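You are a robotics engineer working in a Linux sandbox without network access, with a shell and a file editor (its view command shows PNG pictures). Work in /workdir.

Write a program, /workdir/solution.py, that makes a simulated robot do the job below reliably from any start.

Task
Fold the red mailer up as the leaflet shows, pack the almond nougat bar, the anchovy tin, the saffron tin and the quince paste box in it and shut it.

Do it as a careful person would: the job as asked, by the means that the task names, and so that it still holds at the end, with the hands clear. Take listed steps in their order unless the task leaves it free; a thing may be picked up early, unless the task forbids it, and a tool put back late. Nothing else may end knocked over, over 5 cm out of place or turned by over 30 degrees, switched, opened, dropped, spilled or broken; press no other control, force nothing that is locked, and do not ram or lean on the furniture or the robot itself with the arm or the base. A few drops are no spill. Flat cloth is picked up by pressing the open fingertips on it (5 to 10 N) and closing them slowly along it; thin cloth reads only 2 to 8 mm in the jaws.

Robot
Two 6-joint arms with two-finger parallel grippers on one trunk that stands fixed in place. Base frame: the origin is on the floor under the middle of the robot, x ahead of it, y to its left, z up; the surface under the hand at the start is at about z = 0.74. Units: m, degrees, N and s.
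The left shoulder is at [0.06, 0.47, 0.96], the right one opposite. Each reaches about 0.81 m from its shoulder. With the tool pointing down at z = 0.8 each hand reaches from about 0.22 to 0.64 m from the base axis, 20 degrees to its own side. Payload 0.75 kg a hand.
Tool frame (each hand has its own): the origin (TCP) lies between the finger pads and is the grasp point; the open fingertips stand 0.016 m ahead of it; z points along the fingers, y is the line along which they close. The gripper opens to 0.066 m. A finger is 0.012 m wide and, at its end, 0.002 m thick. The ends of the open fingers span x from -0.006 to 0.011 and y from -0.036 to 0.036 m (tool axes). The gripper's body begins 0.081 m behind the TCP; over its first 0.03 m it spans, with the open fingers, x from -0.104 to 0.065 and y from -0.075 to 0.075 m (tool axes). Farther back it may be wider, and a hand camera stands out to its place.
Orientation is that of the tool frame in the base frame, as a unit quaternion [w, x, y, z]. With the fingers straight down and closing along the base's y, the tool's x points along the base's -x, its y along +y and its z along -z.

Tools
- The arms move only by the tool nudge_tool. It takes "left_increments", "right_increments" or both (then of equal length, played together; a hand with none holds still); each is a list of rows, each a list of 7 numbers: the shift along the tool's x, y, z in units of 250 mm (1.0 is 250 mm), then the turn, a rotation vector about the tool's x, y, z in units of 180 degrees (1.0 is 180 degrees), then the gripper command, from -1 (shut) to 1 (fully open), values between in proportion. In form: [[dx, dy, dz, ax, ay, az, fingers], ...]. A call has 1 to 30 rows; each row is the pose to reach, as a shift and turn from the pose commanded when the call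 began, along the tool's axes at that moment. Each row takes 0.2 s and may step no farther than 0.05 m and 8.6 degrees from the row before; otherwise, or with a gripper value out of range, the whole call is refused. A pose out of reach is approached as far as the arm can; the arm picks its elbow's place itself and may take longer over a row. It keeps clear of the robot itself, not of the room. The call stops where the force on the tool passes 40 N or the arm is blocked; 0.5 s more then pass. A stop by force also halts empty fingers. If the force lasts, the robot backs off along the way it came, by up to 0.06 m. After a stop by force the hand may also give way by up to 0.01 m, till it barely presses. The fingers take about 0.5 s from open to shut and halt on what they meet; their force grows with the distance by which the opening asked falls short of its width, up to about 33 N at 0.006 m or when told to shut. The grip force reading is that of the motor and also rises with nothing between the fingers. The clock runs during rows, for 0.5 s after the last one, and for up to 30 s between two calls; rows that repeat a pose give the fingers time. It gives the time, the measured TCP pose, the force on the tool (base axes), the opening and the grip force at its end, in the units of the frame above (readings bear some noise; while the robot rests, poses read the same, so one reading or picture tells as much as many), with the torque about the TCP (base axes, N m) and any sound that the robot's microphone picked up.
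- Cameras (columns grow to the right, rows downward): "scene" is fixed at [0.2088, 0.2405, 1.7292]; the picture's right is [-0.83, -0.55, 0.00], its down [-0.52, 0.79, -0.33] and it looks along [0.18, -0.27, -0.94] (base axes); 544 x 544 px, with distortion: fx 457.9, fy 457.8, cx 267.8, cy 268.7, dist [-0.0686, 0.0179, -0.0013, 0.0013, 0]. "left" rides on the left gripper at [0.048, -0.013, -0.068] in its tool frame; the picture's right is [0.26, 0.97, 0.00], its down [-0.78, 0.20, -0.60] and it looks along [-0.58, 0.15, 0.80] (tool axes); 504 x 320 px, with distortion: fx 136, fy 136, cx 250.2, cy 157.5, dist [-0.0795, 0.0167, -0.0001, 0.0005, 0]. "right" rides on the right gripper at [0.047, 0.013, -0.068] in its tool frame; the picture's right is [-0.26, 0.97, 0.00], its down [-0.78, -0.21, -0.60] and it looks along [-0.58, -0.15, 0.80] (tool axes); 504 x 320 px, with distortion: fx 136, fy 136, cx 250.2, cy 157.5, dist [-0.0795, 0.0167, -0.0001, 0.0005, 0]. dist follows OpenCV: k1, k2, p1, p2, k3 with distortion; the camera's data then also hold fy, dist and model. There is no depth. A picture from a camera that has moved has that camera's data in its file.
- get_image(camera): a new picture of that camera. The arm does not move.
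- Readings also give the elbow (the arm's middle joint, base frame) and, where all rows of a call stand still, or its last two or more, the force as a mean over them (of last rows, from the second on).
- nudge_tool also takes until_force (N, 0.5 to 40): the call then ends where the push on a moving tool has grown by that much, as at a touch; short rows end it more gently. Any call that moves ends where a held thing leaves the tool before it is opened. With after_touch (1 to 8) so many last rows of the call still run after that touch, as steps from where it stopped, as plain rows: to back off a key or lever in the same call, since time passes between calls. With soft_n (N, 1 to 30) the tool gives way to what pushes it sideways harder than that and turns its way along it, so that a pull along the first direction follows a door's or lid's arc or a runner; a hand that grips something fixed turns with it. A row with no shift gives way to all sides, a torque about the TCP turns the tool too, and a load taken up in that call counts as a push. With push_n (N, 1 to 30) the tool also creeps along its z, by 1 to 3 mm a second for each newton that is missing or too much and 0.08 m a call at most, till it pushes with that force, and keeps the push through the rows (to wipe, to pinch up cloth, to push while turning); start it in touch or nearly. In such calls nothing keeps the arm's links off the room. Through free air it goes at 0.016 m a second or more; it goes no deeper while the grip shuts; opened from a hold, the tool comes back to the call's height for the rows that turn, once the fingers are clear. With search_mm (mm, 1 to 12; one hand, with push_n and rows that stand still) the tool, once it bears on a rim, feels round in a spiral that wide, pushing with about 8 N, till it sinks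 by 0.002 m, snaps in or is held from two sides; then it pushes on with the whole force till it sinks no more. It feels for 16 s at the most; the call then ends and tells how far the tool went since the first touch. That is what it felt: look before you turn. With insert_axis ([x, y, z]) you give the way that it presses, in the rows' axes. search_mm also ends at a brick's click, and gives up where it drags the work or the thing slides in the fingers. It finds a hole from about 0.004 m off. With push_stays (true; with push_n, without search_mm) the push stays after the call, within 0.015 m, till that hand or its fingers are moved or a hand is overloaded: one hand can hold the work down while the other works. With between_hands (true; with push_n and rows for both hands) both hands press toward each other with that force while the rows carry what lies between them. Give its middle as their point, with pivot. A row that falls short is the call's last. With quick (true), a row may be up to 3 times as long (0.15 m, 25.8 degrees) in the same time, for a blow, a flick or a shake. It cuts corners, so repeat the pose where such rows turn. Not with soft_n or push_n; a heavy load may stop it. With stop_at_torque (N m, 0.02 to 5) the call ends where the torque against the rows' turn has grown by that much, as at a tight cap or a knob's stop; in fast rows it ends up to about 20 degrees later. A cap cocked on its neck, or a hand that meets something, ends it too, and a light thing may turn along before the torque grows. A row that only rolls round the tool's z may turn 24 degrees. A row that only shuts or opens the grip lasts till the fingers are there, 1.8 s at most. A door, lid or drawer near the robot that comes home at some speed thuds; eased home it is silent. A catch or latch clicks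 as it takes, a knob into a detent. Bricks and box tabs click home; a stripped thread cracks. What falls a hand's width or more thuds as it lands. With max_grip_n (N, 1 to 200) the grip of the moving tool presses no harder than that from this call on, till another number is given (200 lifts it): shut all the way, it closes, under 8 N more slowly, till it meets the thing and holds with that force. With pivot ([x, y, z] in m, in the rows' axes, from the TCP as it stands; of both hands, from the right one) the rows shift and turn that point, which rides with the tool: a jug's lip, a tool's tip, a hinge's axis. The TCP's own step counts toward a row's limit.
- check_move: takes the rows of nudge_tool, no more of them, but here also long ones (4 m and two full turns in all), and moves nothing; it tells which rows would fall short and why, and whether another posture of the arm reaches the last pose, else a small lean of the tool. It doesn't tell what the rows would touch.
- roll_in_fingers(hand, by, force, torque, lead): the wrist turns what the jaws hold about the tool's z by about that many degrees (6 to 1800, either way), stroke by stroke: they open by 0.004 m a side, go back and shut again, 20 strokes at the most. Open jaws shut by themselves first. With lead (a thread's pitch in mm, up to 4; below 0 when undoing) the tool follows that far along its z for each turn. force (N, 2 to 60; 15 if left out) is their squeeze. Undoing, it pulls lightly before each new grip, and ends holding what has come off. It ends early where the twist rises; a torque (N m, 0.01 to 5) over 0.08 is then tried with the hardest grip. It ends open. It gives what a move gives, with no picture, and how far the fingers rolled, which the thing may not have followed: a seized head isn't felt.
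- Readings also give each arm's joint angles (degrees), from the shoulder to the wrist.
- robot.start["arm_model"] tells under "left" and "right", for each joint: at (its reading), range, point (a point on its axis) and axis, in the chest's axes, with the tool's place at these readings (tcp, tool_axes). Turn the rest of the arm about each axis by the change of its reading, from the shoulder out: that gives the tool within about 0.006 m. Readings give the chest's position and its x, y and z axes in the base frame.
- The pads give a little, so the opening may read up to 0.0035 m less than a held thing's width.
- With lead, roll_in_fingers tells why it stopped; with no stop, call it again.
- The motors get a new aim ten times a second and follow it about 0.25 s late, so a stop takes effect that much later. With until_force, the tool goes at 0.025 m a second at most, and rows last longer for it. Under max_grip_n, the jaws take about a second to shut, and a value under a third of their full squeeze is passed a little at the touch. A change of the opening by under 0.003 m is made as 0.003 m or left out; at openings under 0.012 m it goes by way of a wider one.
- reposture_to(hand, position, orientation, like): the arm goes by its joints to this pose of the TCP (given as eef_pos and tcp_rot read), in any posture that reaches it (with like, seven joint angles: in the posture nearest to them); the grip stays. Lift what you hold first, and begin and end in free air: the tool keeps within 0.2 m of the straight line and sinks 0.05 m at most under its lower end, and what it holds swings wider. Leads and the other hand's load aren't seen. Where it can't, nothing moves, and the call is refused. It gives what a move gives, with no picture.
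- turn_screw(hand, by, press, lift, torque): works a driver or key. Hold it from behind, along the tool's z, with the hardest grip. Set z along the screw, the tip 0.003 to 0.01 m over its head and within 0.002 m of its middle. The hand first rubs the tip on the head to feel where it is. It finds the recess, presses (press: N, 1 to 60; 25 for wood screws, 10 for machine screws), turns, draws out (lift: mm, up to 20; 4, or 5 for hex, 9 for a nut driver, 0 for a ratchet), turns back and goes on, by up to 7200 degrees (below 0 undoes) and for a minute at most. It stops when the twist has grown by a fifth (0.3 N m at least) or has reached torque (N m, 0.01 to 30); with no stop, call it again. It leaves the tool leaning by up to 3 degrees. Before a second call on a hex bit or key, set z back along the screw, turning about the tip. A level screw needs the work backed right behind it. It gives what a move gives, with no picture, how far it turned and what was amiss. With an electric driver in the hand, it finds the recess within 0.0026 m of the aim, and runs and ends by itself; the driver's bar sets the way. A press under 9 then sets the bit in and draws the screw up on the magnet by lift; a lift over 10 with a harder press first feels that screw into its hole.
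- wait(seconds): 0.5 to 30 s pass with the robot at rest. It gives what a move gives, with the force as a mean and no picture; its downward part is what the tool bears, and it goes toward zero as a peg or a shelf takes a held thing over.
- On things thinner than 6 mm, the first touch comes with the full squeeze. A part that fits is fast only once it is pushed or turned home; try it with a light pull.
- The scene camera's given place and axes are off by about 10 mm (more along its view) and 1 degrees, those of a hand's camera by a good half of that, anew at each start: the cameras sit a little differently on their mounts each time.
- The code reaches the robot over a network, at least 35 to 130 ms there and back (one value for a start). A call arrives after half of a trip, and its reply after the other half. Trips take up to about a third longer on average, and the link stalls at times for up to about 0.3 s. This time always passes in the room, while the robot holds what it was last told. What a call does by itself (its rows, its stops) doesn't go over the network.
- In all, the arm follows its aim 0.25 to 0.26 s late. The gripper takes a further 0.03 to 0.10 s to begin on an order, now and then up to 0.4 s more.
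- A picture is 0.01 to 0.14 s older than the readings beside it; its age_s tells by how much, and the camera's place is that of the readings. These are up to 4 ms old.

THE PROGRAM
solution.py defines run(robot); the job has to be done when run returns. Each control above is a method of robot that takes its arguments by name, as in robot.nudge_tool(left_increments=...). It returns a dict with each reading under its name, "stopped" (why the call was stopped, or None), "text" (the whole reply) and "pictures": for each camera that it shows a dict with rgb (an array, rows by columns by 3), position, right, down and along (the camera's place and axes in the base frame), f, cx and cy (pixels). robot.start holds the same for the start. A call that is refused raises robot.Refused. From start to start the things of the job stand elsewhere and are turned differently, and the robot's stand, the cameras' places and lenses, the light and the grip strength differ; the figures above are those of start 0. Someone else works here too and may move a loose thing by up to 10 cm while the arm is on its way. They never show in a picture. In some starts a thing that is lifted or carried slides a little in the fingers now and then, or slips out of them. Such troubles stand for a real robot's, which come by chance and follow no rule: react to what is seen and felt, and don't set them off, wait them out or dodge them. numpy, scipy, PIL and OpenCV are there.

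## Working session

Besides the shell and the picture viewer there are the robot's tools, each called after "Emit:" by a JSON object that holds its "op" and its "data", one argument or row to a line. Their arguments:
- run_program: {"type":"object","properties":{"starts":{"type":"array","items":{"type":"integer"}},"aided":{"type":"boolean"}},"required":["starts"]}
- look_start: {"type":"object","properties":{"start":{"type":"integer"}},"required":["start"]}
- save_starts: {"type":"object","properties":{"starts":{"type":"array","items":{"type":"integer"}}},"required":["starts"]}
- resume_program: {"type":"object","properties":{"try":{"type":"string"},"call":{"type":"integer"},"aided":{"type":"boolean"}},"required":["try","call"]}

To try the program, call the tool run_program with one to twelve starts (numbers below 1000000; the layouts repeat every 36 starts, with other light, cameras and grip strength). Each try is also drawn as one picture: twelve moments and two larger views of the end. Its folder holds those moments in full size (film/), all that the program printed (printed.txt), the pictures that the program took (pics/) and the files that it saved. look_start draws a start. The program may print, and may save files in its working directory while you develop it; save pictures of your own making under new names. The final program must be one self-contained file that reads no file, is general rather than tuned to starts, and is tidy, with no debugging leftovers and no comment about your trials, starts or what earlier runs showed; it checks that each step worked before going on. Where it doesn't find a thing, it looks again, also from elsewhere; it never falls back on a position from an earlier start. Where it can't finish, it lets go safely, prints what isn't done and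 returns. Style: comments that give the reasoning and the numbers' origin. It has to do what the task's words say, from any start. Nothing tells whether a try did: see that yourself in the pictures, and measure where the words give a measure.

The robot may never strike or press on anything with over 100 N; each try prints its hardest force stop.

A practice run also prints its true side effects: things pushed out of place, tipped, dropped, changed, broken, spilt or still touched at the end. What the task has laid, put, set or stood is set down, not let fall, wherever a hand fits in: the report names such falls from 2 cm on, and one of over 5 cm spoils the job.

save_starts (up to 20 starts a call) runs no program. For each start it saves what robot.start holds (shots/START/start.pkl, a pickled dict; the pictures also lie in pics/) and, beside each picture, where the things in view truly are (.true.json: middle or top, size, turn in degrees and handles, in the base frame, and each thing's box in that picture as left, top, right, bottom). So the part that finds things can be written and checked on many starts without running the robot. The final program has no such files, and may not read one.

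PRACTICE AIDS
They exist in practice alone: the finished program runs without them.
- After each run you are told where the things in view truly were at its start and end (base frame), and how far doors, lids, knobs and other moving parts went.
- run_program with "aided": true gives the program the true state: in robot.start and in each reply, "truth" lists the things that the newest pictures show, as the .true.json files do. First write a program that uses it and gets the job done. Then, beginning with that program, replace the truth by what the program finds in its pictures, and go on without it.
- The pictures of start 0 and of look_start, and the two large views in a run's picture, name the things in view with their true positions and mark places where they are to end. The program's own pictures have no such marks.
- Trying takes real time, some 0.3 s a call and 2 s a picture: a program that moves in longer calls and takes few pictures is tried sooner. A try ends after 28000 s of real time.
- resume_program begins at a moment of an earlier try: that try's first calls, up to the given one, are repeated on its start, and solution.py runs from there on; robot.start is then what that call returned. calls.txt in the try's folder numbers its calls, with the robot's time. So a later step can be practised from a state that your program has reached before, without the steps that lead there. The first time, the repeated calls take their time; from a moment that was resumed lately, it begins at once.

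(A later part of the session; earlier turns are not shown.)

```bash
cd /workdir && cat p/20_arm.py p/30_move.py
```

```text
# ---------------------------------------------------------------- arms

JOINTS = [0, 1, 3, 4, 5, 6]     # the readings list a seventh joint that never turns
TIP = vec(0.0025, 0, 0.016)     # middle of the shut fingertips, tool axes
STIFFNESS = vec(50, 230, 200, 70, 37, 10)   # N m per radian, estimated from how far the joints give


class Arm:
    """Kinematics of one arm, and the errors of its readings.

    `errors` holds the 6 joints' zero offsets, the shift (3) and tilt (2) of the arm's foot,
    and the shift (3) and turn (3) of the hand camera on its mount."""

    def __init__(self, start, name):
        model, chest = start["arm_model"][name], np.array(start["chest position"])
        self.name = name
        self.zero = np.radians(np.array(model["at"])[JOINTS])
        self.limits = np.radians(np.array(model["range"])[JOINTS])
        self.points = np.array(model["point"])[JOINTS] + chest
        self.axes = np.array([unit(model["axis"][i]) for i in JOINTS])
        self.tcp = np.array(model["tcp"]) + chest
        self.tool = squared_up(np.array(model["tool_axes"]).T)
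        self.shoulder = self.points[1]
        self.errors = np.zeros(17)
        self.aim = self.joints(start)       # the readings that the arm is meant to have
        self.way = np.zeros(6)              # which way each joint last turned, -1 to 1
        self.commanded = self.read(start)   # the pose that nudge_tool's rows start from
        self.in_step = False                # whether that is known exactly
        self.fingers = 1.0
        (p, R), view = self.commanded, View(start["pictures"][name])
        self.mount = R.T @ (view.eye - p), R.T @ view.R

    def read(self, reply):
        return np.array(reply[self.name + "_eef_pos"]), from_quat(reply[self.name + "_tcp_rot"])

    def chain(self, q):
        """TCP position and orientation, and a point and the axis of each joint."""
        R, t, points, axes = np.eye(3), np.zeros(3), [], []
        for point, axis, angle in zip(self.points, self.axes, q - self.zero):
            points.append(R @ point + t)
            axes.append(R @ axis)
            R = R @ rotation(axis * angle)
            t = points[-1] - R @ point
        return R @ self.tcp + t, R @ self.tool, np.array(points), np.array(axes)

    def solve(self, p, R, q):
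        """Joint angles near q that give this pose, or None."""
        for _ in range(80):
            at, turned, points, axes = self.chain(q)
            miss = np.r_[p - at, 0.3 * rotvec(R @ turned.T)]
            if np.linalg.norm(miss) < 2e-5:
                return q
            J = np.vstack([np.cross(axes, at - points).T, 0.3 * axes.T])
            step = J.T @ np.linalg.solve(J @ J.T + 1e-6 * np.eye(6), miss)
            q = q + step * min(1, 0.3 / np.abs(step).max())
        return None

    def joints(self, reply):
        """Joint angles, refined by the TCP reading, which has more digits."""
        q = np.radians(np.array(reply[self.name + "_joint angles"])[JOINTS])
        refined = self.solve(*self.read(reply), q)
        return q if refined is None else refined

    def pose(self, q, errors=None):
        """True TCP pose at these joint readings."""
        e = self.errors if errors is None else errors
        (p, R), tilt = self.chain(q + e[:6])[:2], rotation(vec(*e[9:11], 0))
        return self.points[0] + tilt @ (p - self.points[0]) + e[6:9], tilt @ R

    def camera(self, q, errors=None):
        """True place and axes of the hand camera at these joint readings."""
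        e = self.errors if errors is None else errors
        p, R = self.pose(q, e)
        return p + R @ (self.mount[0] + e[11:14]), R @ rotation(e[14:]) @ self.mount[1]

    def reach(self, p, R, q):
        """Joint readings near q at which the TCP truly has this pose, or None."""
        e, untilt = self.errors, rotation(-vec(*self.errors[9:11], 0))
        q = self.solve(self.points[0] + untilt @ (p - e[6:9] - self.points[0]), untilt @ R, q + e[:6])
        if q is None:
            return None
        q = q - e[:6]
        return q if ((q > self.limits[:, 0] + 0.03) & (q < self.limits[:, 1] - 0.02)).all() else None

    def command(self, q, way):
        """What to ask of the joints so that they come to rest at q, turning that way.

        They trail by their friction, which grows with the load, and droop under the links'
        weight. The figures are a fit to readings of free moves."""
        p, R, points, axes = self.chain(q)
        links = ((points[1] + points[2]) / 2, 7.8, 1), ((points[2] + points[4]) / 2, 10.8, 2), (p - 0.12 * R[:, 2], 9.8, 5)
        load = np.array([sum(-weight * np.cross(axes[i], middle - points[i])[2] for middle, weight, last in links if i <= last)
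                         for i in range(6)])
        friction = vec(0.26, 0.09, 0.31, 0.12, 0.08, 0.31) + vec(0, 0.07, 0.02, 0, 0.1, 0) * np.abs(load)
        return q + np.radians(way * friction - vec(0, 0.13, 0.12, 0.5, 0.4, 0) * load)

    def pressing(self, p, R, force, point=TIP):
        """The pose to aim for so that the soft joints press with this force (N) at the pose given."""
        if not np.any(force):
            return p, R
        q = self.reach(p, R, self.aim)
        if q is None:
            raise Failed(f"the {self.name} hand can't reach {p.round(3)}")
        at, turned, points, axes = self.chain(q)
        return self.pose(q + np.cross(axes, at + turned @ point - points) @ force / STIFFNESS)

    def posture(self, p, R, flipped=False):
        """Joint readings for this true pose with the elbow up, or None.

        Flipped, the forearm is rolled over, which shifts the wrist's range of roll by half a turn."""
        wrist = p - 0.2 * R[:, 2] - self.shoulder
        q = np.radians(vec(0, 20, 90, 0, 60, 0))
        _, seed, points, axes = self.chain(q)
        ahead, rolls = points[4] - self.shoulder, np.sign(axes[5] @ seed[:, 2])
        q[0] = axes[0, 2] * (np.arctan2(wrist[1], wrist[0]) - np.arctan2(ahead[1], ahead[0]))
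        turn = self.chain(q)[1].T @ R
        q[5] = rolls * np.arctan2(turn[1, 0] - turn[0, 1], turn[0, 0] + turn[1, 1])
        q = self.solve(p, R, q)
        if q is None:
            return None
        if q[4] > 0 if flipped else q[4] < 0 and np.cos(q[3]) < 0:
            q = q * vec(1, 1, 1, 1, -1, 1) + vec(0, 0, 0, np.pi, 0, np.pi)
        return self.reach(p, R, (q + np.pi) % (2 * np.pi) - np.pi)

    def within_reach(self, p, R):
        """Whether a pose leaves shoulder and wrist some travel and the elbow bent: stretched out, the force reads far too high."""
        q = self.posture(p, R)
        return q is not None and q[1] < self.limits[1, 1] - 0.045 and q[2] > 0.5 and abs(q[5]) < 2.9

    def natural(self, p, tilt, roll=0.0, lean=0.0):
        """Orientation with the fingers tilted away from the shoulder, as reaches farthest."""
        out = unit((p - self.shoulder) * vec(1, 1, 0))
        side = np.cross(Z, out)
        return about(out, lean) @ tool_frame(out * sind(tilt) - Z * cosd(tilt), side) @ about(Z, roll)


class Mover:
    """Moves the hands through true poses, making up for the errors of the readings and for
    the joints' friction."""

    def __init__(self, robot):
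        self.robot, self.reply = robot, robot.start
        self.left, self.right = Arm(robot.start, "left"), Arm(robot.start, "right")
        self.heard = ""         # the sounds picked up so far
        self.carrying = None    # the name of the hand that has an item in it

    def where(self, arm):
        """True TCP pose, from the last readings."""
        return arm.pose(arm.joints(self.reply))

    def take_over(self, arm, q):
        """Have the robot go by its joints to these angles, which also makes the commanded pose known."""
        p, R = arm.chain(arm.command(q, 0))[:2]
        self.reply = self.robot.reposture_to(hand=arm.name, position=[float(v) for v in p], orientation=to_quat(R),
                                             like=[float(v) for v in np.insert(np.degrees(q), 2, 0)])
        arm.aim, arm.way, arm.commanded, arm.in_step = q, np.zeros(6), (p, R), True

    def go(self, arm, path, step=0.04, turn=7.5, hold=1, **options):
        """Play way points (position, orientation, fingers; None keeps) in rows of `step` m and `turn` degrees at most."""
        (p, R), fingers, q, way, rows = arm.pose(arm.aim), arm.fingers, arm.aim, arm.way, []
        for point in path:
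            to, turned, fingers = (old if new is None else new for old, new in zip((p, R, fingers), point))
            swing = rotvec(R.T @ turned)
            count = int(np.ceil(max(0.5, np.linalg.norm(to - p) / step, np.degrees(np.linalg.norm(swing)) / turn)))
            for part in np.arange(1, count + 1) / count:
                new = arm.reach(p + (to - p) * part, R @ rotation(swing * part), q)
                if new is None:
                    raise Failed(f"the {arm.name} hand can't reach {to.round(3)}")
                way = np.clip(way + (new - q) / np.radians(0.08), -1, 1)
                # With the wrist nearly straight, a small turn of the tool is a large one of the forearm.
                pieces = 1 + int(np.abs(new - q).max() / np.radians(12))
                rows += [(arm.command(q + (new - q) * (i + 1) / pieces, way), fingers) for i in range(pieces)]
                q = new
            p, R = to, turned
        arm.aim, arm.way = q, way
        self.play({arm: rows + rows[-1:] * hold}, **options)

    def travel(self, goals, flipped=False):
        """Turn the joints evenly to a pose for each hand: for long ways through free air."""
        ends = {}
        for arm, (p, R, fingers) in goals.items():
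            q = arm.posture(p, R, flipped)
            if q is None:
                raise Failed(f"the {arm.name} hand can't reach {p.round(3)}")
            if q[4] * arm.aim[4] < 0:
                self.turn_wrist_over(arm, q)
            ends[arm] = q, arm.fingers if fingers is None else fingers
        self.swing(ends)
        for arm in goals:
            if not arm.in_step:
                with suppress(self.robot.Refused):
                    self.take_over(arm, arm.aim)

    def turn_wrist_over(self, arm, q):
        """Rows can't lead through a straight wrist, so that is left to the robot."""
        try:
            self.take_over(arm, q)
        except self.robot.Refused:
            # It refuses where the tool would swing wide. So the wrist is all but straightened first, high up.
            high = lambda q: vec(q[0], -0.3, 1.9, q[3], 0.2 * np.sign(q[4]), q[5])
            self.swing({arm: (high(arm.aim), arm.fingers)})
            self.take_over(arm, high(q))

    def swing(self, ends):
        """Turn the joints evenly to these angles; each hand also has a command for its fingers."""
        count = 1 + int(max((np.abs(q - arm.aim) / np.radians(vec(5, 5, 6, 7, 7, 7.5))).max() for arm, (q, _) in ends.items()))
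        rows = {}
        for arm, (q, fingers) in ends.items():
            arm.way = np.clip(arm.way + (q - arm.aim) / np.radians(0.08), -1, 1)
            rows[arm] = [(arm.command(arm.aim + (q - arm.aim) * min(1, i / count), arm.way), fingers)
                         for i in range(1, count + 2)]
            arm.aim = q
        self.play(rows)

    def play(self, rows, **options):
        """Send rows of (joint command, fingers) in as many calls as nudge_tool's limits ask for."""
        poses = {arm: [(*arm.chain(q)[:2], fingers) for q, fingers in part] for arm, part in rows.items()}
        while any(poses.values()):
            poses = self.split_up(poses)
            # A row's turn is a rotation vector from the call's start, so it has to stay under 180 degrees.
            count = min(30, *map(len, poses.values()))
            while any(np.trace(arm.commanded[1].T @ R) < -0.85 for arm in poses for _, R, _ in poses[arm][:count]):
                count -= 1
            increments = {}
            for arm in poses:
                p0, R0 = arm.commanded
                increments[arm.name + "_increments"] = [
                    [float(v) for v in (*R0.T @ (p - p0) / 0.25, *rotvec(R0.T @ R) / np.pi, fingers)]
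                    for p, R, fingers in poses[arm][:count]]
                arm.commanded, arm.fingers = poses[arm][count - 1][:2], poses[arm][count - 1][2]
            self.reply = self.robot.nudge_tool(**increments, **options)
            self.heard += self.reply.get("heard", "")
            stopped = self.reply["stopped"] or ""
            if stopped or "out of reach" in self.reply["text"]:
                # The robot now holds the poses at which it stopped. The readings give those only to within
                # 2 degrees, which would make a centimetre farther on.
                for arm in (self.left, self.right) if stopped else poses:
                    arm.commanded, arm.in_step = arm.read(self.reply), False
                # Card that slides on between the fingers is reported as lost, too. That is no reason to stop.
                row = re.search(r"row (\d+)", stopped)
                if not row or "left the tool" not in stopped or self.carrying:
                    for arm in rows:
                        arm.aim, arm.way = arm.joints(self.reply), np.zeros(6)
                    raise Failed(stopped or "a pose was out of reach")
                count = min(max(1, min(int(row[1]), count) - 1), max(map(len, poses.values())) - 1)
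                # A hand that was pressing has to take that up again.
                length = max(map(len, poses.values()))
                for arm in {self.left, self.right} - set(poses):
                    poses[arm] = [(*arm.chain(arm.command(arm.aim, arm.way))[:2], arm.fingers)] * length
            poses = {arm: part[count:] for arm, part in poses.items()}

    @staticmethod
    def split_up(poses):
        """Put in further rows where a step is longer than the 0.05 m and 8.6 degrees allowed."""
        out, last = {arm: [] for arm in poses}, {arm: arm.commanded for arm in poses}
        for row in zip(*poses.values()):
            new = dict(zip(poses, row))
            swing = {arm: rotvec(last[arm][1].T @ new[arm][1]) for arm in poses}
            count = 1 + int(max(max(np.linalg.norm(new[arm][0] - last[arm][0]) / 0.049,
                                    np.degrees(np.linalg.norm(swing[arm])) / 8.5) for arm in poses))
            for arm in poses:
                p, R = last[arm][:2]
                out[arm] += [(p + (new[arm][0] - p) * part, R @ rotation(swing[arm] * part), new[arm][2])
                             for part in np.arange(1, count + 1) / count]
            last = new
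        return out
```

```bash
cd /workdir && cat p/40_mailer.py p/50_view.py
```

```text
# ---------------------------------------------------------------- the mailer's shape
# Mailer axes: origin under the middle of its floor, x toward the lid, y left, z up.
# Outlines and creases are in mm, measured on the flat blank.

def mirrored(half):
    return half + [(x, -y) for x, y in half[::-1]]


def blank():
    """name: (parent, a point of the crease, direction from the crease into the panel, outline)"""
    panels = {
        "floor": (None, (0, 0), (1, 0), mirrored([(-59, 94.9), (-59, 98.3), (59, 98.3), (59, 94.9)])),
        "front": ("floor", (-59, 0), (-1, 0), mirrored([(-106.5, 3), (-109, 7.5), (-113, 10), (-116.2, 10.5),
                                                        (-116.2, 94.9), (-59, 94.9)])),
        "back": ("floor", (59, 0), (1, 0), mirrored([(59, 94.9), (116.2, 94.9), (117, 87.1)])),
        "lid": ("back", (117, 0), (1, 0), mirrored([(117, 87.1), (231, 87.1), (231.6, 81.7)])),
        "tuck": ("lid", (231.6, 0), (1, 0), mirrored([(231.6, 81.7), (265, 81.7), (272, 80.3), (277.5, 76.5),
                                                      (281.4, 70.6), (282.8, 63.7)])),
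    }
    ear = [(61, 94.9), (61, 146), (65, 149.7), (97.8, 149.7), (111, 126), (114, 94.9)]
    wing = [(119, 87.1), (124.5, 102.5), (135.3, 115.7), (150.5, 127), (167.4, 135.8), (207, 135.8), (223, 87.1)]
    for side, s in (("left", 1), ("right", -1)):
        for name, parent, crease, outline in (
                ("front ear", "front", 94.9, [(-x, y) for x, y in ear]),
                ("back ear", "back", 94.9, ear),
                ("wing", "lid", 87.1, wing),
                ("outer", "floor", 98.3, [(-59, 98.3), (-59, 156.3), (59, 156.3), (59, 98.3)]),
                ("rim", side + " outer", 156.3, [(-55.5, 156.3), (-55.3, 163), (55.3, 163), (55.5, 156.3)]),
                ("inner", side + " rim", 163, [(-55.3, 163), (-53.6, 218.7), (53.6, 218.7), (55.3, 163)])):
            panels[f"{side} {name}"] = parent, (0, s * crease), (0, s), [(x, s * y) for x, y in outline]
    return panels


PANELS = blank()
NAMES = list(PANELS)
GRID, GRID_ORIGIN = 0.25, vec(-125, -230)   # mm: cell and corner of the map of the blank


def panel_map():
    """Which panel (its number + 1) lies at each cell of the flat blank."""
    cells = np.zeros((1680, 1840), np.uint8)
    fill = lambda outline, value: cv2.fillPoly(
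        cells, [np.round((np.array(outline) - GRID_ORIGIN)[:, ::-1] / GRID * 16).astype(np.int32)], value, shift=4)
    for i, name in enumerate(NAMES):
        fill(PANELS[name][3], i + 1)
    for sx in (1, -1):
        for sy in (1, -1):      # the slots that the tabs click into
            fill([(sx * x, sy * y) for x, y in ((18.5, 88.9), (18.5, 93.7), (43, 93.7), (43, 88.9))], 0)
    return cells


PANEL_MAP = panel_map()


def panel_at(flat):
    cell = np.round((flat[..., :2] / MM - GRID_ORIGIN) / GRID).clip(0, vec(*PANEL_MAP.shape) - 1).astype(int)
    return PANEL_MAP[cell[..., 0], cell[..., 1]].astype(int) - 1


def edge_samples():
    """Points every 4 mm along the panels' outlines, their directions, and their panels."""
    points, directions, owners = [], [], []
    for i, name in enumerate(NAMES):
        outline = np.array([(x, y, 0) for x, y in PANELS[name][3]]) * MM
        for a, b in zip(outline, np.roll(outline, -1, 0)):
            count = int(np.linalg.norm(b - a) / (4 * MM))
            for part in (np.arange(count) + 0.5) / max(count, 1):
                point = a + (b - a) * part
                beside = panel_at(point + np.outer([1, -1], np.cross(unit(b - a), Z)) * 0.6 * MM)
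                if beside.max() == i or beside.min() < 0:   # a crease is sampled once only
                    points.append(point)
                    directions.append(unit(b - a))
                    owners.append(i)
    return np.array(points), np.array(directions), np.array(owners)


EDGE_POINTS, EDGE_DIRECTIONS, EDGE_OWNERS = edge_samples()
CORNERS = np.array([(x, y, 0) for name in NAMES for x, y in PANELS[name][3]]) * MM
CORNER_OWNERS = np.array([i for i, name in enumerate(NAMES) for _ in PANELS[name][3]])
CORNER_STARTS = np.flatnonzero(np.diff(CORNER_OWNERS, prepend=-1))


def carries(crease, panel):
    return panel is not None and (panel == crease or carries(crease, PANELS[panel][0]))


CARRIES = np.array([[carries(crease, panel) for crease in NAMES] for panel in NAMES])


def lit(up):
    """How light a face is whose normal has this upward part: light comes from above."""
    return np.clip(1.2 * up, 0, 1)


class Mailer:
    """Where the mailer lies and how far each crease is folded (degrees, 0 is flat)."""

    def __init__(self, x, y, yaw):
        self.place = vec(x, y, yaw)
        self.folds = dict.fromkeys(NAMES[1:], 0.0)

    def copy(self, **folds):
        other = Mailer(*self.place)
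        other.folds = {**self.folds, **folds}
        return other

    @property
    def axes(self):
        return about(Z, self.place[2])

    def point(self, x, y, z):
        """Base-frame position of a point given in mailer axes (mm)."""
        return vec(*self.place[:2], TABLE) + self.axes @ vec(x, y, z) * MM

    def frames(self):
        """For each panel: rotation and shift from the flat blank to the base frame, and its crease."""
        out = {"floor": (self.axes, self.point(0, 0, CARD / MM / 2), self.point(0, 0, 0), Z)}
        for name in NAMES[1:]:
            parent, on, into, _ = PANELS[name]
            R, t = out[parent][:2]
            on, axis = vec(*on, 0) * MM, vec(into[1], -into[0], 0)
            turned = R @ rotation(axis * np.radians(self.folds[name]))
            out[name] = turned, t + R @ on - turned @ on, t + R @ on, R @ axis
        return [np.array(part) for part in zip(*out.values())]

    def corners(self):
        turns, shifts = self.frames()[:2]
        return np.einsum("nij,nj->ni", turns[CORNER_OWNERS], CORNERS) + shifts[CORNER_OWNERS]

    def on_panel(self, name, flat, R):
        """Base-frame position and orientation of a pose given on the flat blank (mm)."""
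        turn, shift = (part[NAMES.index(name)] for part in self.frames()[:2])
        return turn @ vec(*flat) * MM + shift, turn @ R

    def touches(self, points, margin=0.004):
        """Whether any of the points is this near to a panel."""
        for i, (R, t) in enumerate(zip(*self.frames()[:2])):
            flat = (points - t) @ R
            if (panel_at(flat[np.abs(flat[:, 2]) < margin]) == i).any():
                return True
        return False

    def cast(self, eye, rays):
        """What rays meet: 1 for a red face, 0 for a brown cut edge or nothing; how light it is; and how far off."""
        red, light, depth = np.zeros(rays.shape[:-1]), np.ones(rays.shape[:-1]), np.full(rays.shape[:-1], np.inf)
        for i, (R, t) in enumerate(zip(*self.frames()[:2])):
            start, along = (eye - t) @ R, rays @ R
            slope = np.where(np.abs(along[..., 2]) < 1e-6, 1e-6, along[..., 2])
            fars = [(level * np.sign(start[2]) * CARD / 2 - start[2]) / slope for level in (-1, 0, 1)]
            panels = [panel_at(start + along * far[..., None]) for far in fars]
            # A ray that misses the near face but enters the board has met a crease or a cut edge.
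            for far, panel, slack in zip(fars, panels, (0, 0, 0.5 * MM)):
                hit = (panel == i) & (far > 0) & (far < depth + slack)
                red[hit], depth[hit] = panels[2][hit] >= 0, far[hit]
                light[hit] = np.where(red[hit], lit(R[2, 2] * np.sign(start[2])), 1)
        return red, light, depth


# ---------------------------------------------------------------- seeing the mailer

class View:
    """A picture and the pose of its camera (R: columns right, down, along; eye: its place)."""

    def __init__(self, picture):
        self.rgb = picture["rgb"]
        self.R = squared_up(np.column_stack([picture["right"], picture["down"], picture["along"]]))
        self.eye = np.array(picture["position"], float)
        self.lens = np.array([[picture["f"], 0, picture["cx"]], [0, picture["fy"], picture["cy"]], [0, 0, 1]])
        self.dist = np.array(picture["dist"], float)
        colour = cv2.GaussianBlur(self.rgb.astype(np.float32), (0, 0), 0.6) + 6
        r, g, b = np.moveaxis(colour, -1, 0)
        # Wood, greys and white have green halfway between red and blue; the board has far less.
        red = 3 * (r - 2 * g + b) / (r + g + b)
        bright = colour.max(-1)
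        board = red[(red > 0.3) & (bright > 70)]
        self.red = np.clip(red / (np.median(board) if len(board) > 200 else 0.6), 0, 1)
        self.dark = ((bright < 48) & (r - g < 18)) | ((bright < 85) & (self.red < 0.6) & (r - b < 0.25 * r))   # the grippers
        grey = np.ptp(colour, axis=-1) < 0.12 * bright                                                         # the arms
        # An upright face is half as bright as one that looks up.
        self.light = np.clip(2 * r / np.percentile(np.append(r[self.red > 0.8], 200), 95) - 1, -0.3, 1)
        votes = np.where(self.dark | grey, -0.05, np.clip(2 * self.red - 1, -1, 1))
        votes = np.dstack([votes, np.maximum(votes, 0) * np.clip(self.light - 0.5, -0.5, 0.5)]).astype(np.float32)
        self.votes = cv2.resize(votes, None, fx=0.5, fy=0.5, interpolation=cv2.INTER_AREA)
        self.votes /= max(np.maximum(self.votes[..., 0], 0).sum(), 1500)
        self.lab = cv2.cvtColor(colour / 261, cv2.COLOR_RGB2Lab)
        self.lab_layers = cv2.split(self.lab)
        self.free = np.pad(np.ones(np.array(red.shape) - 6, np.float32), 3)     # where the hand's own fingers aren't

    def mask_fingers(self, p, R, opening):
        """Mark the two wedges that the fingers of the camera's own hand cover."""
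        for side in (1, -1):
            corners = np.array([(10, 0, 18), (10, 4, 18), (-4, -1, 18), (14, 16, 0), (-12, -1, 0)]) * vec(1, side, 1) * MM
            *tip, outer, inner = self.project(p + (corners + Y * side * opening / 2) @ R.T)
            wedge = np.array([*tip, tip[1] + 40 * (outer - tip[1]), tip[2] + 40 * (inner - tip[2])])
            cv2.fillConvexPoly(self.free, cv2.convexHull(np.round(wedge).astype(np.int32)), 0)

    def project(self, points):
        local = (points - self.eye) @ self.R
        x, y = np.moveaxis(local[..., :2] / np.maximum(local[..., 2:], 1e-3), -1, 0)
        k1, k2, p1, p2, _ = self.dist
        r2 = x * x + y * y
        radial = 1 + k1 * r2 + k2 * r2 * r2
        bent = np.stack([x * radial + 2 * p1 * x * y + p2 * (r2 + 2 * x * x),
                         y * radial + 2 * p2 * x * y + p1 * (r2 + 2 * y * y)], -1)
        return bent * self.lens.diagonal()[:2] + self.lens[:2, 2]

    def rays(self, pixels):
        flat = cv2.undistortPointsIter(pixels.reshape(-1, 1, 2).astype(float), self.lens, self.dist, None, None,
                                       (cv2.TERM_CRITERIA_COUNT, 12, 0)).reshape(pixels.shape)
        rays = np.concatenate([flat, np.ones_like(flat[..., :1])], -1) @ self.R.T
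        return rays / np.linalg.norm(rays, axis=-1, keepdims=True)

    def inside(self, pixels, margin=0):
        return ((pixels >= margin) & (pixels <= vec(*self.red.shape[::-1]) - 1 - margin)).all(-1)

    def sample(self, image, pixels):
        return ndimage.map_coordinates(np.asarray(image, np.float32), [pixels[..., 1], pixels[..., 0]], order=1, mode="nearest")

    def shift(self, twist):
        self.eye, self.R = self.eye + twist[:3], rotation(twist[3:]) @ self.R

    def overlap(self, corners):
        """How much red, less other things, lies within the outlines of these panels, and how well
        their light and shade agree; in units of the red in view."""
        drawing = np.zeros_like(self.votes)
        local = (corners - self.eye) @ self.R
        # The lens model holds only within the picture, so far-off corners are drawn in to its border.
        local[:, 2] = np.maximum(local[:, 2], np.linalg.norm(local[:, :2], axis=1) / 2.6)
        pixels = np.round(((self.project(local @ self.R.T + self.eye) + 0.5) / 2 - 0.5) * 16).astype(np.int32)
        middles = np.add.reduceat(corners, CORNER_STARTS) / np.bincount(CORNER_OWNERS)[:, None]
        normals = np.cross(corners[CORNER_STARTS] - middles, corners[CORNER_STARTS + 1] - middles)
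        up = normals[:, 2] / np.linalg.norm(normals, axis=1) * np.sign(((self.eye - middles) * normals).sum(1))
        outlines, lights = np.split(pixels, CORNER_STARTS[1:]), 2 * lit(up) - 1
        for i in np.argsort(-np.linalg.norm(middles - self.eye, axis=1)):
            cv2.fillPoly(drawing, [outlines[i]], (1, float(lights[i])), shift=4)
        return float(np.vdot(drawing, self.votes))

    def match(self, mailer, reach):
        """Look for the mailer's edges up to `reach` pixels from where the model has them.

        Across each edge the model's profile of redness is slid along the picture's. Gives, for
        the edges that should show, their panel, whether they were found, by how many pixels
        they are off, their place, and how their picture moves as that place does."""
        turns, shifts = mailer.frames()[:2]
        points = np.einsum("nij,nj->ni", turns[EDGE_OWNERS], EDGE_POINTS) + shifts[EDGE_OWNERS]
        pixels = self.project(points)
        keep = self.inside(pixels, 4) & ((points - self.eye) @ self.R[:, 2] > 0.02)
        points, pixels, owners = points[keep], pixels[keep], EDGE_OWNERS[keep]
        if not keep.any():
            return owners, np.zeros(0, bool), np.zeros(0), points, points
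        moves = np.stack([self.project(points + axis * 1e-4) - pixels for axis in (X, Y, Z)], -1) / 1e-4
        along = np.einsum("nij,njk,nk->ni", moves, turns[owners], EDGE_DIRECTIONS[keep])
        across = along[:, ::-1] * vec(1, -1) / (np.linalg.norm(along, axis=1, keepdims=True) + 1e-9)
        line = lambda half: pixels[:, None] + across[:, None] * np.arange(-half, half + 0.01, 0.25)[:, None]
        red, light, depth = mailer.cast(self.eye, self.rays(line(4.5)))
        open_view = depth[:, 16:21].max(1) > np.linalg.norm(points - self.eye, axis=1) - 6 * MM
        profile, shade = (ndimage.gaussian_filter1d(part, 3.6, axis=1, mode="nearest") for part in (red, light))
        slide = lambda image: np.lib.stride_tricks.sliding_window_view(self.sample(image, line(4.5 + reach)), 37, axis=1)
        # Where there is board on both sides, the step from light to shade counts too. Its size varies with the lamps.
        stepped = np.isfinite(depth).all(1) & (np.abs(shade[:, 0] - shade[:, -1]) > 0.4)
        shade, seen = (shade - shade.mean(1, keepdims=True))[:, None], slide(self.light)
        seen = seen - seen.mean(-1, keepdims=True)
        gain = ((seen * shade).mean(-1) / (shade.var(-1) + 1e-6)).clip(0.5, 1.6)
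        cost = ((slide(self.red) - profile[:, None]) ** 2).mean(-1) + stepped[:, None] * ((seen / gain[..., None] - shade) ** 2).mean(-1)
        cost /= profile.var(1, keepdims=True) + stepped[:, None] * shade.var(-1) + 0.004
        offsets = np.linspace(-reach, reach, cost.shape[1])
        hidden = slide(self.dark | (self.free == 0)).mean(-1) > 0.12
        best = (cost + hidden * 9 + 0.15 * (offsets / reach) ** 2).argmin(1).clip(1, len(offsets) - 2)
        before, least, after = (cost[np.arange(len(best)), best + i] for i in (-1, 0, 1))
        off = offsets[best] + (0.125 * (before - after) / np.maximum(before - 2 * least + after, 1e-6)).clip(-0.25, 0.25)
        found = (least < 0.55) & (least <= np.minimum(before, after) + 0.01) & ~hidden[np.arange(len(best)), best]
        shows = open_view & (stepped | (np.ptp(profile, axis=1) > 0.45)) & (found | ~hidden[:, len(offsets) // 2])
        return [part[shows] for part in (owners, found, off, points, np.einsum("ni,nij->nj", across, moves))]


def fit_outline(mailer, views, place_spread, fold_spreads):
    """Coarse fit: try steps of shrinking size, and keep those that lay the model over more red."""
    spreads = np.r_[place_spread, list(fold_spreads.values())]
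    start = np.r_[mailer.place, [mailer.folds[name] for name in fold_spreads]]

    def score(x):
        values = start + x * spreads
        mailer.place = values[:3]
        mailer.folds.update(zip(fold_spreads, values[3:]))
        corners = mailer.corners()
        return sum(view.overlap(corners) for view in views) - 0.002 * x @ x

    x, random = np.zeros(len(start)), np.random.default_rng(0)
    best = score(x)
    for size in np.geomspace(1, 0.08, 10):
        for step in np.vstack([np.eye(len(x)), random.normal(size=(len(x), len(x))) / np.sqrt(len(x))]) * size:
            for sign in (1, -1):
                while (tried := score(x + sign * step)) > best:
                    x, best = x + sign * step, tried
    return score(x)


def fit(mailer, views, place_spread, fold_spreads, reaches=(8, 5, 3, 2)):
    """Move the model and the cameras so that its edges meet those in the pictures.

    place_spread (m, m, degrees), fold_spreads (degrees by crease) and each view's `spread`
    (m, radians) say how far each may be off beforehand. Returns, by panel, how many edge
    points should show and how many were met, and the information matrix of the unknowns."""
    free = [NAMES.index(name) for name in fold_spreads]
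    spreads = np.r_[place_spread, list(fold_spreads.values()), np.concatenate([np.repeat(v.spread, 3) for v in views])]
    moved = np.zeros(len(spreads))
    for reach in reaches:
        _, _, pivots, axes = mailer.frames()
        rows, misses, shown, met = [], [], np.zeros(len(NAMES)), np.zeros(len(NAMES))
        for i, view in enumerate(views):
            owners, found, off, points, gains = view.match(mailer, reach)
            np.add.at(shown, owners, 1)
            np.add.at(met, owners[found & (np.abs(off) < 1.5)], 1)
            owners, off, points, gains = owners[found], off[found], points[found], gains[found]
            J = np.zeros((len(off), len(spreads)))
            J[:, :2] = gains[:, :2]
            for column, crease in enumerate([0] + free, 2):
                J[:, column] = (np.cross(axes[crease], points - pivots[crease]) * gains).sum(1) \
                    * CARRIES[owners, crease] * np.pi / 180
            first = 3 + len(free) + 6 * i
            J[:, first:first + 6] = -np.c_[gains, np.cross(points - view.eye, gains)]
            rows.append(J * spreads)
            misses.append(off)
        J, miss, step = np.vstack(rows), np.concatenate(misses), np.zeros(len(spreads))
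        for scale in np.geomspace(reach, max(0.5, reach / 6), 8):
            # Neighbouring points err together, so each counts as no better than a pixel.
            weights = 1 / (1 + ((miss - J @ step) / scale) ** 2) ** 2 / max(1, reach / 3) ** 2
            information = J.T @ (J * weights[:, None]) + np.eye(len(spreads))
            step = np.linalg.solve(information, J.T @ (miss * weights) - moved)
        moved += step
        step = step * spreads
        mailer.place += step[:3]
        for name, change in zip(fold_spreads, step[3:]):
            mailer.folds[name] += change
        for view, twist in zip(views, step[3 + len(free):].reshape(-1, 6)):
            view.shift(twist)
    return shown, met, information / np.outer(spreads + 1e-12, spreads + 1e-12)


class Fit:
    """The mailer's model fitted to some pictures, and how well they bear it out."""

    def __init__(self, mailer, views, folds, moved):
        self.mailer, views = mailer.copy(), [copy.copy(view) for view in views]
        overlap = fit_outline(self.mailer, views, (moved, moved, moved * 400), folds)
        shown, met, _ = fit(self.mailer, views, (0.004, 0.004, 2), {name: max(3, spread / 2) for name, spread in folds.items()},
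                            (9, 6, 4, 2, 2))
        # The share of edges found is about 0.75 for a panel that is where the model has it, and 0.25 otherwise.
        self.agreement = met.sum() / max(shown.sum(), 60)
        self.support = dict(zip(NAMES, met / np.maximum(shown, 12)))
        self.score = met.sum() - shown.sum() / 2 + 500 * overlap


def search_around(mailer, views):
    """A copy of the model at the place within 14 cm and 60 degrees where it covers the most red."""
    corners = (mailer.corners() - mailer.point(0, 0, 0)) @ mailer.axes
    shifts = np.arange(-7, 8) * 0.02

    def covered(place):
        moved = corners @ about(Z, place[2]).T + vec(*place[:2], TABLE)
        return sum(view.overlap(moved) for view in views)

    found = mailer.copy()
    found.place = max((mailer.place + vec(x, y, yaw) for x in shifts for y in shifts for yaw in range(-60, 61, 15)), key=covered)
    return found
```

```bash
cd /workdir && cat p/55_items.py p/60_watch.py
```

```text
# ---------------------------------------------------------------- seeing the items

# Length, width and height (mm), measured on the things. Longest first: that is the order of the search.
SIZES = {"tray": (290, 190, 13), "almond nougat bar": (135, 46, 17), "anchovy tin": (100, 46, 17),
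         "quince paste box": (64, 46, 17), "saffron tin": (52, 36, 16)}
TRAY_FLOOR = TABLE + 0.004


class Thing:
    """A flat box: the middle of its underside, and the way its length points (degrees)."""

    def __init__(self, name, foot, yaw, score=0.0):
        self.name, self.foot, self.yaw, self.score = name, np.array(foot, float), yaw, score
        self.size = vec(*SIZES[name]) * MM

    def distance(self, points):
        """How far points lie outside its outline, seen from above; below 0 inside."""
        out = np.abs((points - self.foot) @ about(Z, self.yaw))[..., :2] - self.size[:2] / 2
        return np.linalg.norm(np.maximum(out, 0), axis=-1) + np.minimum(out.max(-1), 0)

    def outline(self):
        """Points along its four sides, short of the rounded corners, and the sides' outward directions."""
        points, normals = [], []
        for turn in range(4):
            axes, (ahead, along) = about(Z, self.yaw + 90 * turn), np.roll(self.size[:2], turn) / 2
            points.append(self.foot + axes[:, 0] * ahead + np.outer(np.linspace(-0.8, 0.8, 12) * along, axes[:, 1]))
            normals.append(axes[:, 0])
        return np.array(points), np.array(normals)


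def likeness(name, rgb):
    """Where a picture has this thing's colour. Glare turns any of them white."""
    hue, strength, bright = np.moveaxis(cv2.cvtColor(rgb.astype(np.float32) / 255, cv2.COLOR_RGB2HSV), -1, 0)
    if name == "tray":
        return ((strength < 0.3) & (bright < 0.8) | (bright < 0.2)).astype(np.float32)
    hues, strengths, least = {"almond nougat bar": ((22, 75), (0.05, 0.5), 0.4), "anchovy tin": ((190, 240), (0.22, 1), 0.2),
                              "quince paste box": ((18, 52), (0.4, 1), 0.45), "saffron tin": ((245, 325), (0.2, 1), 0.15)}[name]
    own = (hue > hues[0]) & (hue < hues[1]) & (strength >= strengths[0]) & (strength <= strengths[1]) & (bright > least)
    return np.maximum(own, 0.45 * ((strength < 0.4) & (bright > 0.8))).astype(np.float32)


def search_plane(name, views, middle, half, taken=()):
    """The likeliest place of a thing lying level within `half` (m) of `middle`.

    The pictures are laid flat on the plane of its top. A place scores by the colour edges along
    all four sides and by the colour between them. `taken` lists things that it can't overlap."""
    size, cell = vec(*SIZES[name]) * MM, 0.004 if name == "tray" else 0.002
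    count = int((half + size[0] / 2) / cell) + 6
    span = np.arange(-count, count + 1) * cell
    plane = middle + np.stack([*np.meshgrid(span, span), np.full((len(span),) * 2, size[2])], -1)
    layers = []
    for view in views:
        pixels = view.project(plane).astype(np.float32)
        flat = lambda image: cv2.remap(image, pixels[..., 0], pixels[..., 1], cv2.INTER_LINEAR)
        seen = flat(view.free) * ((plane - view.eye) @ view.R[:, 2] > 0.02)
        lab = cv2.GaussianBlur(flat(view.lab), (0, 0), 0.7)
        layers.append((seen, np.gradient(lab, axis=1), np.gradient(lab, axis=0), flat(likeness(name, view.rgb))))
    # What no picture shows counts as neither for nor against.
    merged = lambda maps: ((sum(layer[0] * part for layer, part in zip(layers, maps)) + 0.02)
                           / (sum(layer[0] for layer in layers) + 0.05)).astype(np.float32)
    colour = merged([layer[3] for layer in layers])
    for thing in taken:
        colour[thing.distance(plane) < -0.002] = -1
    allowed = (np.abs(plane - middle)[..., :2].max(-1) <= half).astype(np.float32)
    tensors = [((gx * gx).sum(-1), (gx * gy).sum(-1), (gy * gy).sum(-1)) for _, gx, gy, _ in layers]
    length, width = np.round(size[:2] / cell / 2).astype(int)
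    wide, best = int(1.42 * count), Thing(name, middle, 0)
    for yaw in range(0, 180, 4):
        c, s = cosd(yaw), sind(yaw)
        steps = [np.sqrt(np.abs(xx * c * c + 2 * xy * c * s + yy * s * s)) - np.sqrt(np.abs(xx * s * s - 2 * xy * c * s + yy * c * c))
                 for xx, xy, yy in tensors]
        back = np.array([[c, -s, count - wide * (c - s)], [s, c, count - wide * (s + c)]])
        turned = lambda image: cv2.warpAffine(image, back, (2 * wide + 1,) * 2, flags=cv2.INTER_LINEAR | cv2.WARP_INVERSE_MAP)
        ends, sides = (turned(merged([np.clip(sign * step / 7, 0, 1) for step in steps])) for sign in (1, -1))
        ends = cv2.dilate(cv2.blur(ends, (1, int(1.7 * width) | 1)), np.ones((1, 3)))
        sides = cv2.dilate(cv2.blur(sides, (int(1.7 * length) | 1, 1)), np.ones((3, 1)))
        four = np.array([np.roll(ends, length, 1), np.roll(ends, -length, 1), np.roll(sides, width, 0), np.roll(sides, -width, 0)])
        inside = cv2.blur(turned(colour), (2 * length - 1, 2 * width - 1))
        score = (2 * four.mean(0) + four.min(0)) / 3 * np.clip(inside / 0.5, 0, 1) * turned(allowed)
        row, column = np.unravel_index(score.argmax(), score.shape)
        if score[row, column] > best.score:
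            best = Thing(name, middle + about(Z, yaw) @ vec(column - wide, row - wide, 0) * cell, yaw, float(score[row, column]))
    return best


def refine(thing, view):
    """Shift and turn a thing's model till its silhouette lies on the sharpest colour edges of one picture."""
    def contrast(x):
        points, normals = Thing(thing.name, thing.foot + vec(*x[:2], 0), thing.yaw + x[2]).outline()
        total = 0.0
        for side, normal in zip(points, normals):
            # A side that faces the camera has an edge at its foot as well as at its top.
            facing = (view.eye - side[0]) @ normal > 0
            for height, weight in ((0, 0.6), (thing.size[2], 0.4)) if facing else ((thing.size[2], 1),):
                pixels = view.project(side + Z * height)
                across = unit((pixels[-1] - pixels[0])[::-1] * vec(1, -1))
                step = np.linalg.norm([view.sample(layer, pixels + across) - view.sample(layer, pixels - across)
                                       for layer in view.lab_layers], axis=0)
                total += weight * np.mean(view.sample(view.free, pixels) * step / (step + 20))
        return total

    moves = np.diag([MM, MM, 60 * MM / thing.size[0]])
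    moves[:2, :2] = about(Z, thing.yaw)[:2, :2].T * MM
    x, best = np.zeros(3), 0.0
    for spread in (5, 3, 1):
        for move in moves:
            best, x = max(((contrast(x + move * step), x + move * step) for step in np.linspace(-spread, spread, 11)), key=lambda pair: pair[0])
    return Thing(thing.name, thing.foot + vec(*x[:2], 0), thing.yaw + x[2], thing.score)


class Watcher(Mover):
    """Keeps track of the mailer, and learns the arms' and cameras' errors from pictures of it."""

    def __init__(self, robot):
        super().__init__(robot)
        self.mailer = None
        self.fixed = set()      # the creases that locked tabs hold at known angles
        self.outcomes = []      # the angles that the move under way can leave, whether it works or not
        self.agreement = 0.0    # the share of the model's edges that the last pictures showed
        self.scene = None       # place and axes of the scene camera, once fitted

    def view(self, arm=None):
        """A new picture from a hand, or from the scene camera."""
        name = arm.name if arm else "scene"
        view = View(self.robot.get_image(camera=name)["pictures"][name])
        if arm:
            view.eye, view.R = arm.camera(arm.joints(self.reply))
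            view.mask_fingers(*self.where(arm), self.reply[name + "_grip_width"])
        elif self.scene:
            view.eye, view.R = self.scene
        view.spread = (0.0007, 0.003) if arm else (0.001, 0.002)
        return view

    def park(self, *arms):
        """Hands high and to their own sides, where they hide little."""
        places = {arm: vec(0.30, np.sign(arm.shoulder[1]) * 0.42, 1.0) for arm in arms}
        self.travel({arm: (p, arm.natural(p, 0), 1) for arm, p in places.items()})

    def find_blank(self, views):
        """Rough place of the flat blank: slide its shape over the red seen on the table's plane."""
        cell = 0.005
        xs, ys = np.arange(0, 0.85, cell), np.arange(-0.5, 0.75, cell)
        plane = np.stack([*np.meshgrid(xs, ys, indexing="ij"), np.full((len(xs), len(ys)), TABLE)], -1)
        votes = np.zeros(plane.shape[:2], np.float32)
        for view in views:
            pixels = view.project(plane)
            seen = view.inside(pixels) & ((plane - view.eye) @ view.R[:, 2] > 0.05)
            votes += seen * (1 - view.sample(view.dark, pixels)) * (view.sample(view.red, pixels) - 0.3)
        span = np.arange(-60, 61) * cell
        around = np.stack([*np.meshgrid(span, span, indexing="ij"), np.zeros((121, 121))], -1)
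        best = 0, None
        for yaw in range(-45, 46, 3):
            shape = (panel_at(around @ about(Z, yaw)) >= 0).astype(np.float32)
            score = cv2.filter2D(votes, -1, shape * 2 - cv2.dilate(shape, np.ones((9, 9))), borderType=cv2.BORDER_CONSTANT)
            i, j = np.unravel_index(score.argmax(), score.shape)
            best = max(best, (score[i, j] / shape.sum(), Mailer(xs[i], ys[j], yaw)), key=lambda pair: pair[0])
        return best[1] if best[0] > 0.2 else None

    def calibrate(self):
        """Picture the flat blank from varied postures, and fit each arm's errors to what is seen."""
        # Each shot: place over the blank (m), and the tool's tilt, roll and lean (degrees).
        shots = {self.left: [(-0.02, 0, 0.20, 0, -40, 0), (-0.02, 0.10, 0.12, 10, 0, 20), (0, -0.08, 0.12, 20, -70, 0),
                             (0, 0, 0.14, 10, -90, -30), (0.03, 0.16, 0.10, -10, 10, -35), (0.06, 0.08, 0.11, -20, 90, 0),
                             (0.04, 0.10, 0.10, 0, 130, 25), (0, 0, 0.07, 0, 0, 0)],
                 self.right: [(0, -0.20, 0.20, 15, 0, 0), (0, -0.22, 0.12, 15, -120, 0), (0.03, -0.20, 0.10, 10, -40, 25),
                              (0.04, -0.25, 0.15, 5, 20, -25), (0.04, -0.16, 0.12, 20, 80, 0), (0, -0.14, 0.13, 25, 150, 0),
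                              (0, -0.10, 0.08, 20, 0, 0)]}
        seen = []
        for arm, poses in shots.items():
            for x, y, z, tilt, roll, lean in poses:
                p = vec(max(self.mailer.place[0] + x, 0.3), self.mailer.place[1] + y, TABLE + z)
                self.travel({arm: (*self.reachable(arm, p, tilt, roll, lean), 1)})
                view = self.view(arm)
                rough = sum(shot[0] is arm for shot in seen) < 3
                view.spread = (0.02, 0.06) if rough else (0.008, 0.025)
                shown, met, information = fit(self.mailer, [view], (0, 0, 0), {}, (22, 15) * rough + (12, 9, 5, 3, 2, 2))
                if met.sum() > max(80, 0.45 * shown.sum()):
                    spread = np.linalg.inv(information[3:, 3:]) + np.diag([0.0005 ** 2] * 3 + [0.0015 ** 2] * 3)
                    seen.append((arm, arm.joints(self.reply), view, np.linalg.cholesky(np.linalg.inv(spread)).T))
                    # A shot that the others don't bear out has matched the wrong edges.
                    while (misfits := self.fit_errors(seen)).max() > 4 and len(seen) > 1:
                        del seen[misfits.argmax()]
            self.park(arm)
        return all(sum(shot[0] is arm for shot in seen) >= 5 for arm in shots)

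    def fit_errors(self, seen):
        """Fit the arms' errors and the blank's place to the camera poses found. Returns each shot's misfit (about 1 at best)."""
        arms, middle = (self.left, self.right), self.mailer.point(0, 0, 0)
        # Joints read up to some degrees wrong, and the cameras sit up to a centimetre off.
        spreads = np.r_[0.02, 0.02, 0.05, np.tile(np.repeat([0.02, 0.04, 0.002, 0.005, 0.008, 0.012], [3, 3, 3, 2, 3, 3]), 2)]

        def moved(view, x):
            turn = rotation(Z * x[2])
            return middle + vec(*x[:2], 0) + turn @ (view.eye - middle), turn @ view.R

        def misses(x):
            parts = [x / spreads]
            for arm, q, view, weights in seen:
                (eye, R), (true_eye, true_R) = arm.camera(q, x[3:].reshape(2, -1)[arms.index(arm)]), moved(view, x)
                parts.append(weights @ np.r_[eye - true_eye, rotvec(R @ true_R.T)])
            return np.concatenate(parts)

        x = np.r_[0, 0, 0, self.left.errors, self.right.errors]
        for _ in range(2):
            miss = misses(x)
            J = np.column_stack([misses(x + step) - miss for step in np.eye(len(x)) * 1e-4]) / 1e-4
            x = x - np.linalg.lstsq(J, miss, rcond=None)[0]
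        misfits = np.mean(misses(x)[len(x):].reshape(-1, 6) ** 2, axis=1)
        self.left.errors, self.right.errors = x[3:].reshape(2, -1)
        self.mailer.place += vec(*x[:2], np.degrees(x[2]))
        for _, _, view, _ in seen:
            view.eye, view.R = moved(view, x)
        return misfits

    @staticmethod
    def reachable(arm, p, tilt, roll=0.0, lean=0.0):
        """A pose to look from: at p with the natural orientation, but tilted further or nearer if it has to be."""
        for nearer in np.arange(0, 0.2, 0.02):
            at = p + unit((arm.shoulder - p) * vec(1, 1, 0)) * nearer
            for more in range(0, 41, 4):
                R = arm.natural(at, tilt + more, roll, lean)
                if arm.within_reach(at - Z * 0.01, R) and arm.within_reach(at, R):
                    return at, R
        raise Failed(f"the {arm.name} hand can't reach {p.round(3)}")

    def settle_in(self):
        """Find the blank and calibrate on it; again if it has been moved meanwhile."""
        views = [View(self.robot.start["pictures"][name]) for name in ("scene", "left", "right")]
        for _ in range(3):
            self.mailer = self.find_blank(views)
            self.park(self.right) if self.mailer else self.park(self.left, self.right)
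            if self.mailer and self.calibrate():
                # The scene camera's pose is fitted to its pictures from before and after: they agree unless the blank has moved.
                pair = views[0], self.view()
                for view in pair:
                    view.spread = 0.012, 0.018
                    fit(self.mailer, [view], (0, 0, 0), {}, (14, 8, 5, 3, 2, 2))
                if np.abs(np.subtract(*(view.project(self.mailer.corners()) for view in pair))).mean() < 1.5:
                    self.scene = view.eye, view.R
                    return
            self.left.errors, self.right.errors = np.zeros((2, 17))
            views = [self.view(), self.view(self.left), self.view(self.right)]
        raise Failed("the flat mailer wasn't found")

    def expect(self, *outcomes):
        """Note the angles that a move can leave: first if it works, then if it doesn't."""
        self.outcomes = outcomes

    def look(self, arms, folds=None, moved=0.005, anywhere=False):
        """Update the mailer from new pictures (None among `arms` is the scene camera).

        `folds` and `moved` tell how far creases (degrees) and the place (m) may be from the model's.
        Unless the pictures bear the model out, the move's other outcomes are tried too, and with
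        `anywhere`, so are other places."""
        views = [self.view(arm) for arm in arms]
        loose = {name: 3 for name, angle in self.mailer.folds.items() if abs(angle) > 3}
        spreads = {name: spread for name, spread in {**loose, **(folds or {})}.items() if name not in self.fixed}

        def explained(mailer, moved):
            fits = [Fit(mailer, views, spreads, moved)]
            if any(fits[0].support[name] < 0.6 for state in self.outcomes for name in state if "rim" not in name):
                fits += [Fit(other, views, spreads, moved) for state in self.outcomes
                         if (other := mailer.copy(**state)).folds != mailer.folds]
            return max(fits, key=lambda one: one.score)

        best = explained(self.mailer, moved)
        if anywhere and best.agreement < 0.55:
            best = max(best, explained(search_around(self.mailer, views), 0.015), key=lambda one: one.score)
        self.agreement = best.agreement
        if best.agreement < 0.35 and not anywhere:
            raise Failed("the mailer isn't where it was")
        self.mailer = best.mailer
        if best.agreement > 0.5:
            self.expect()
```

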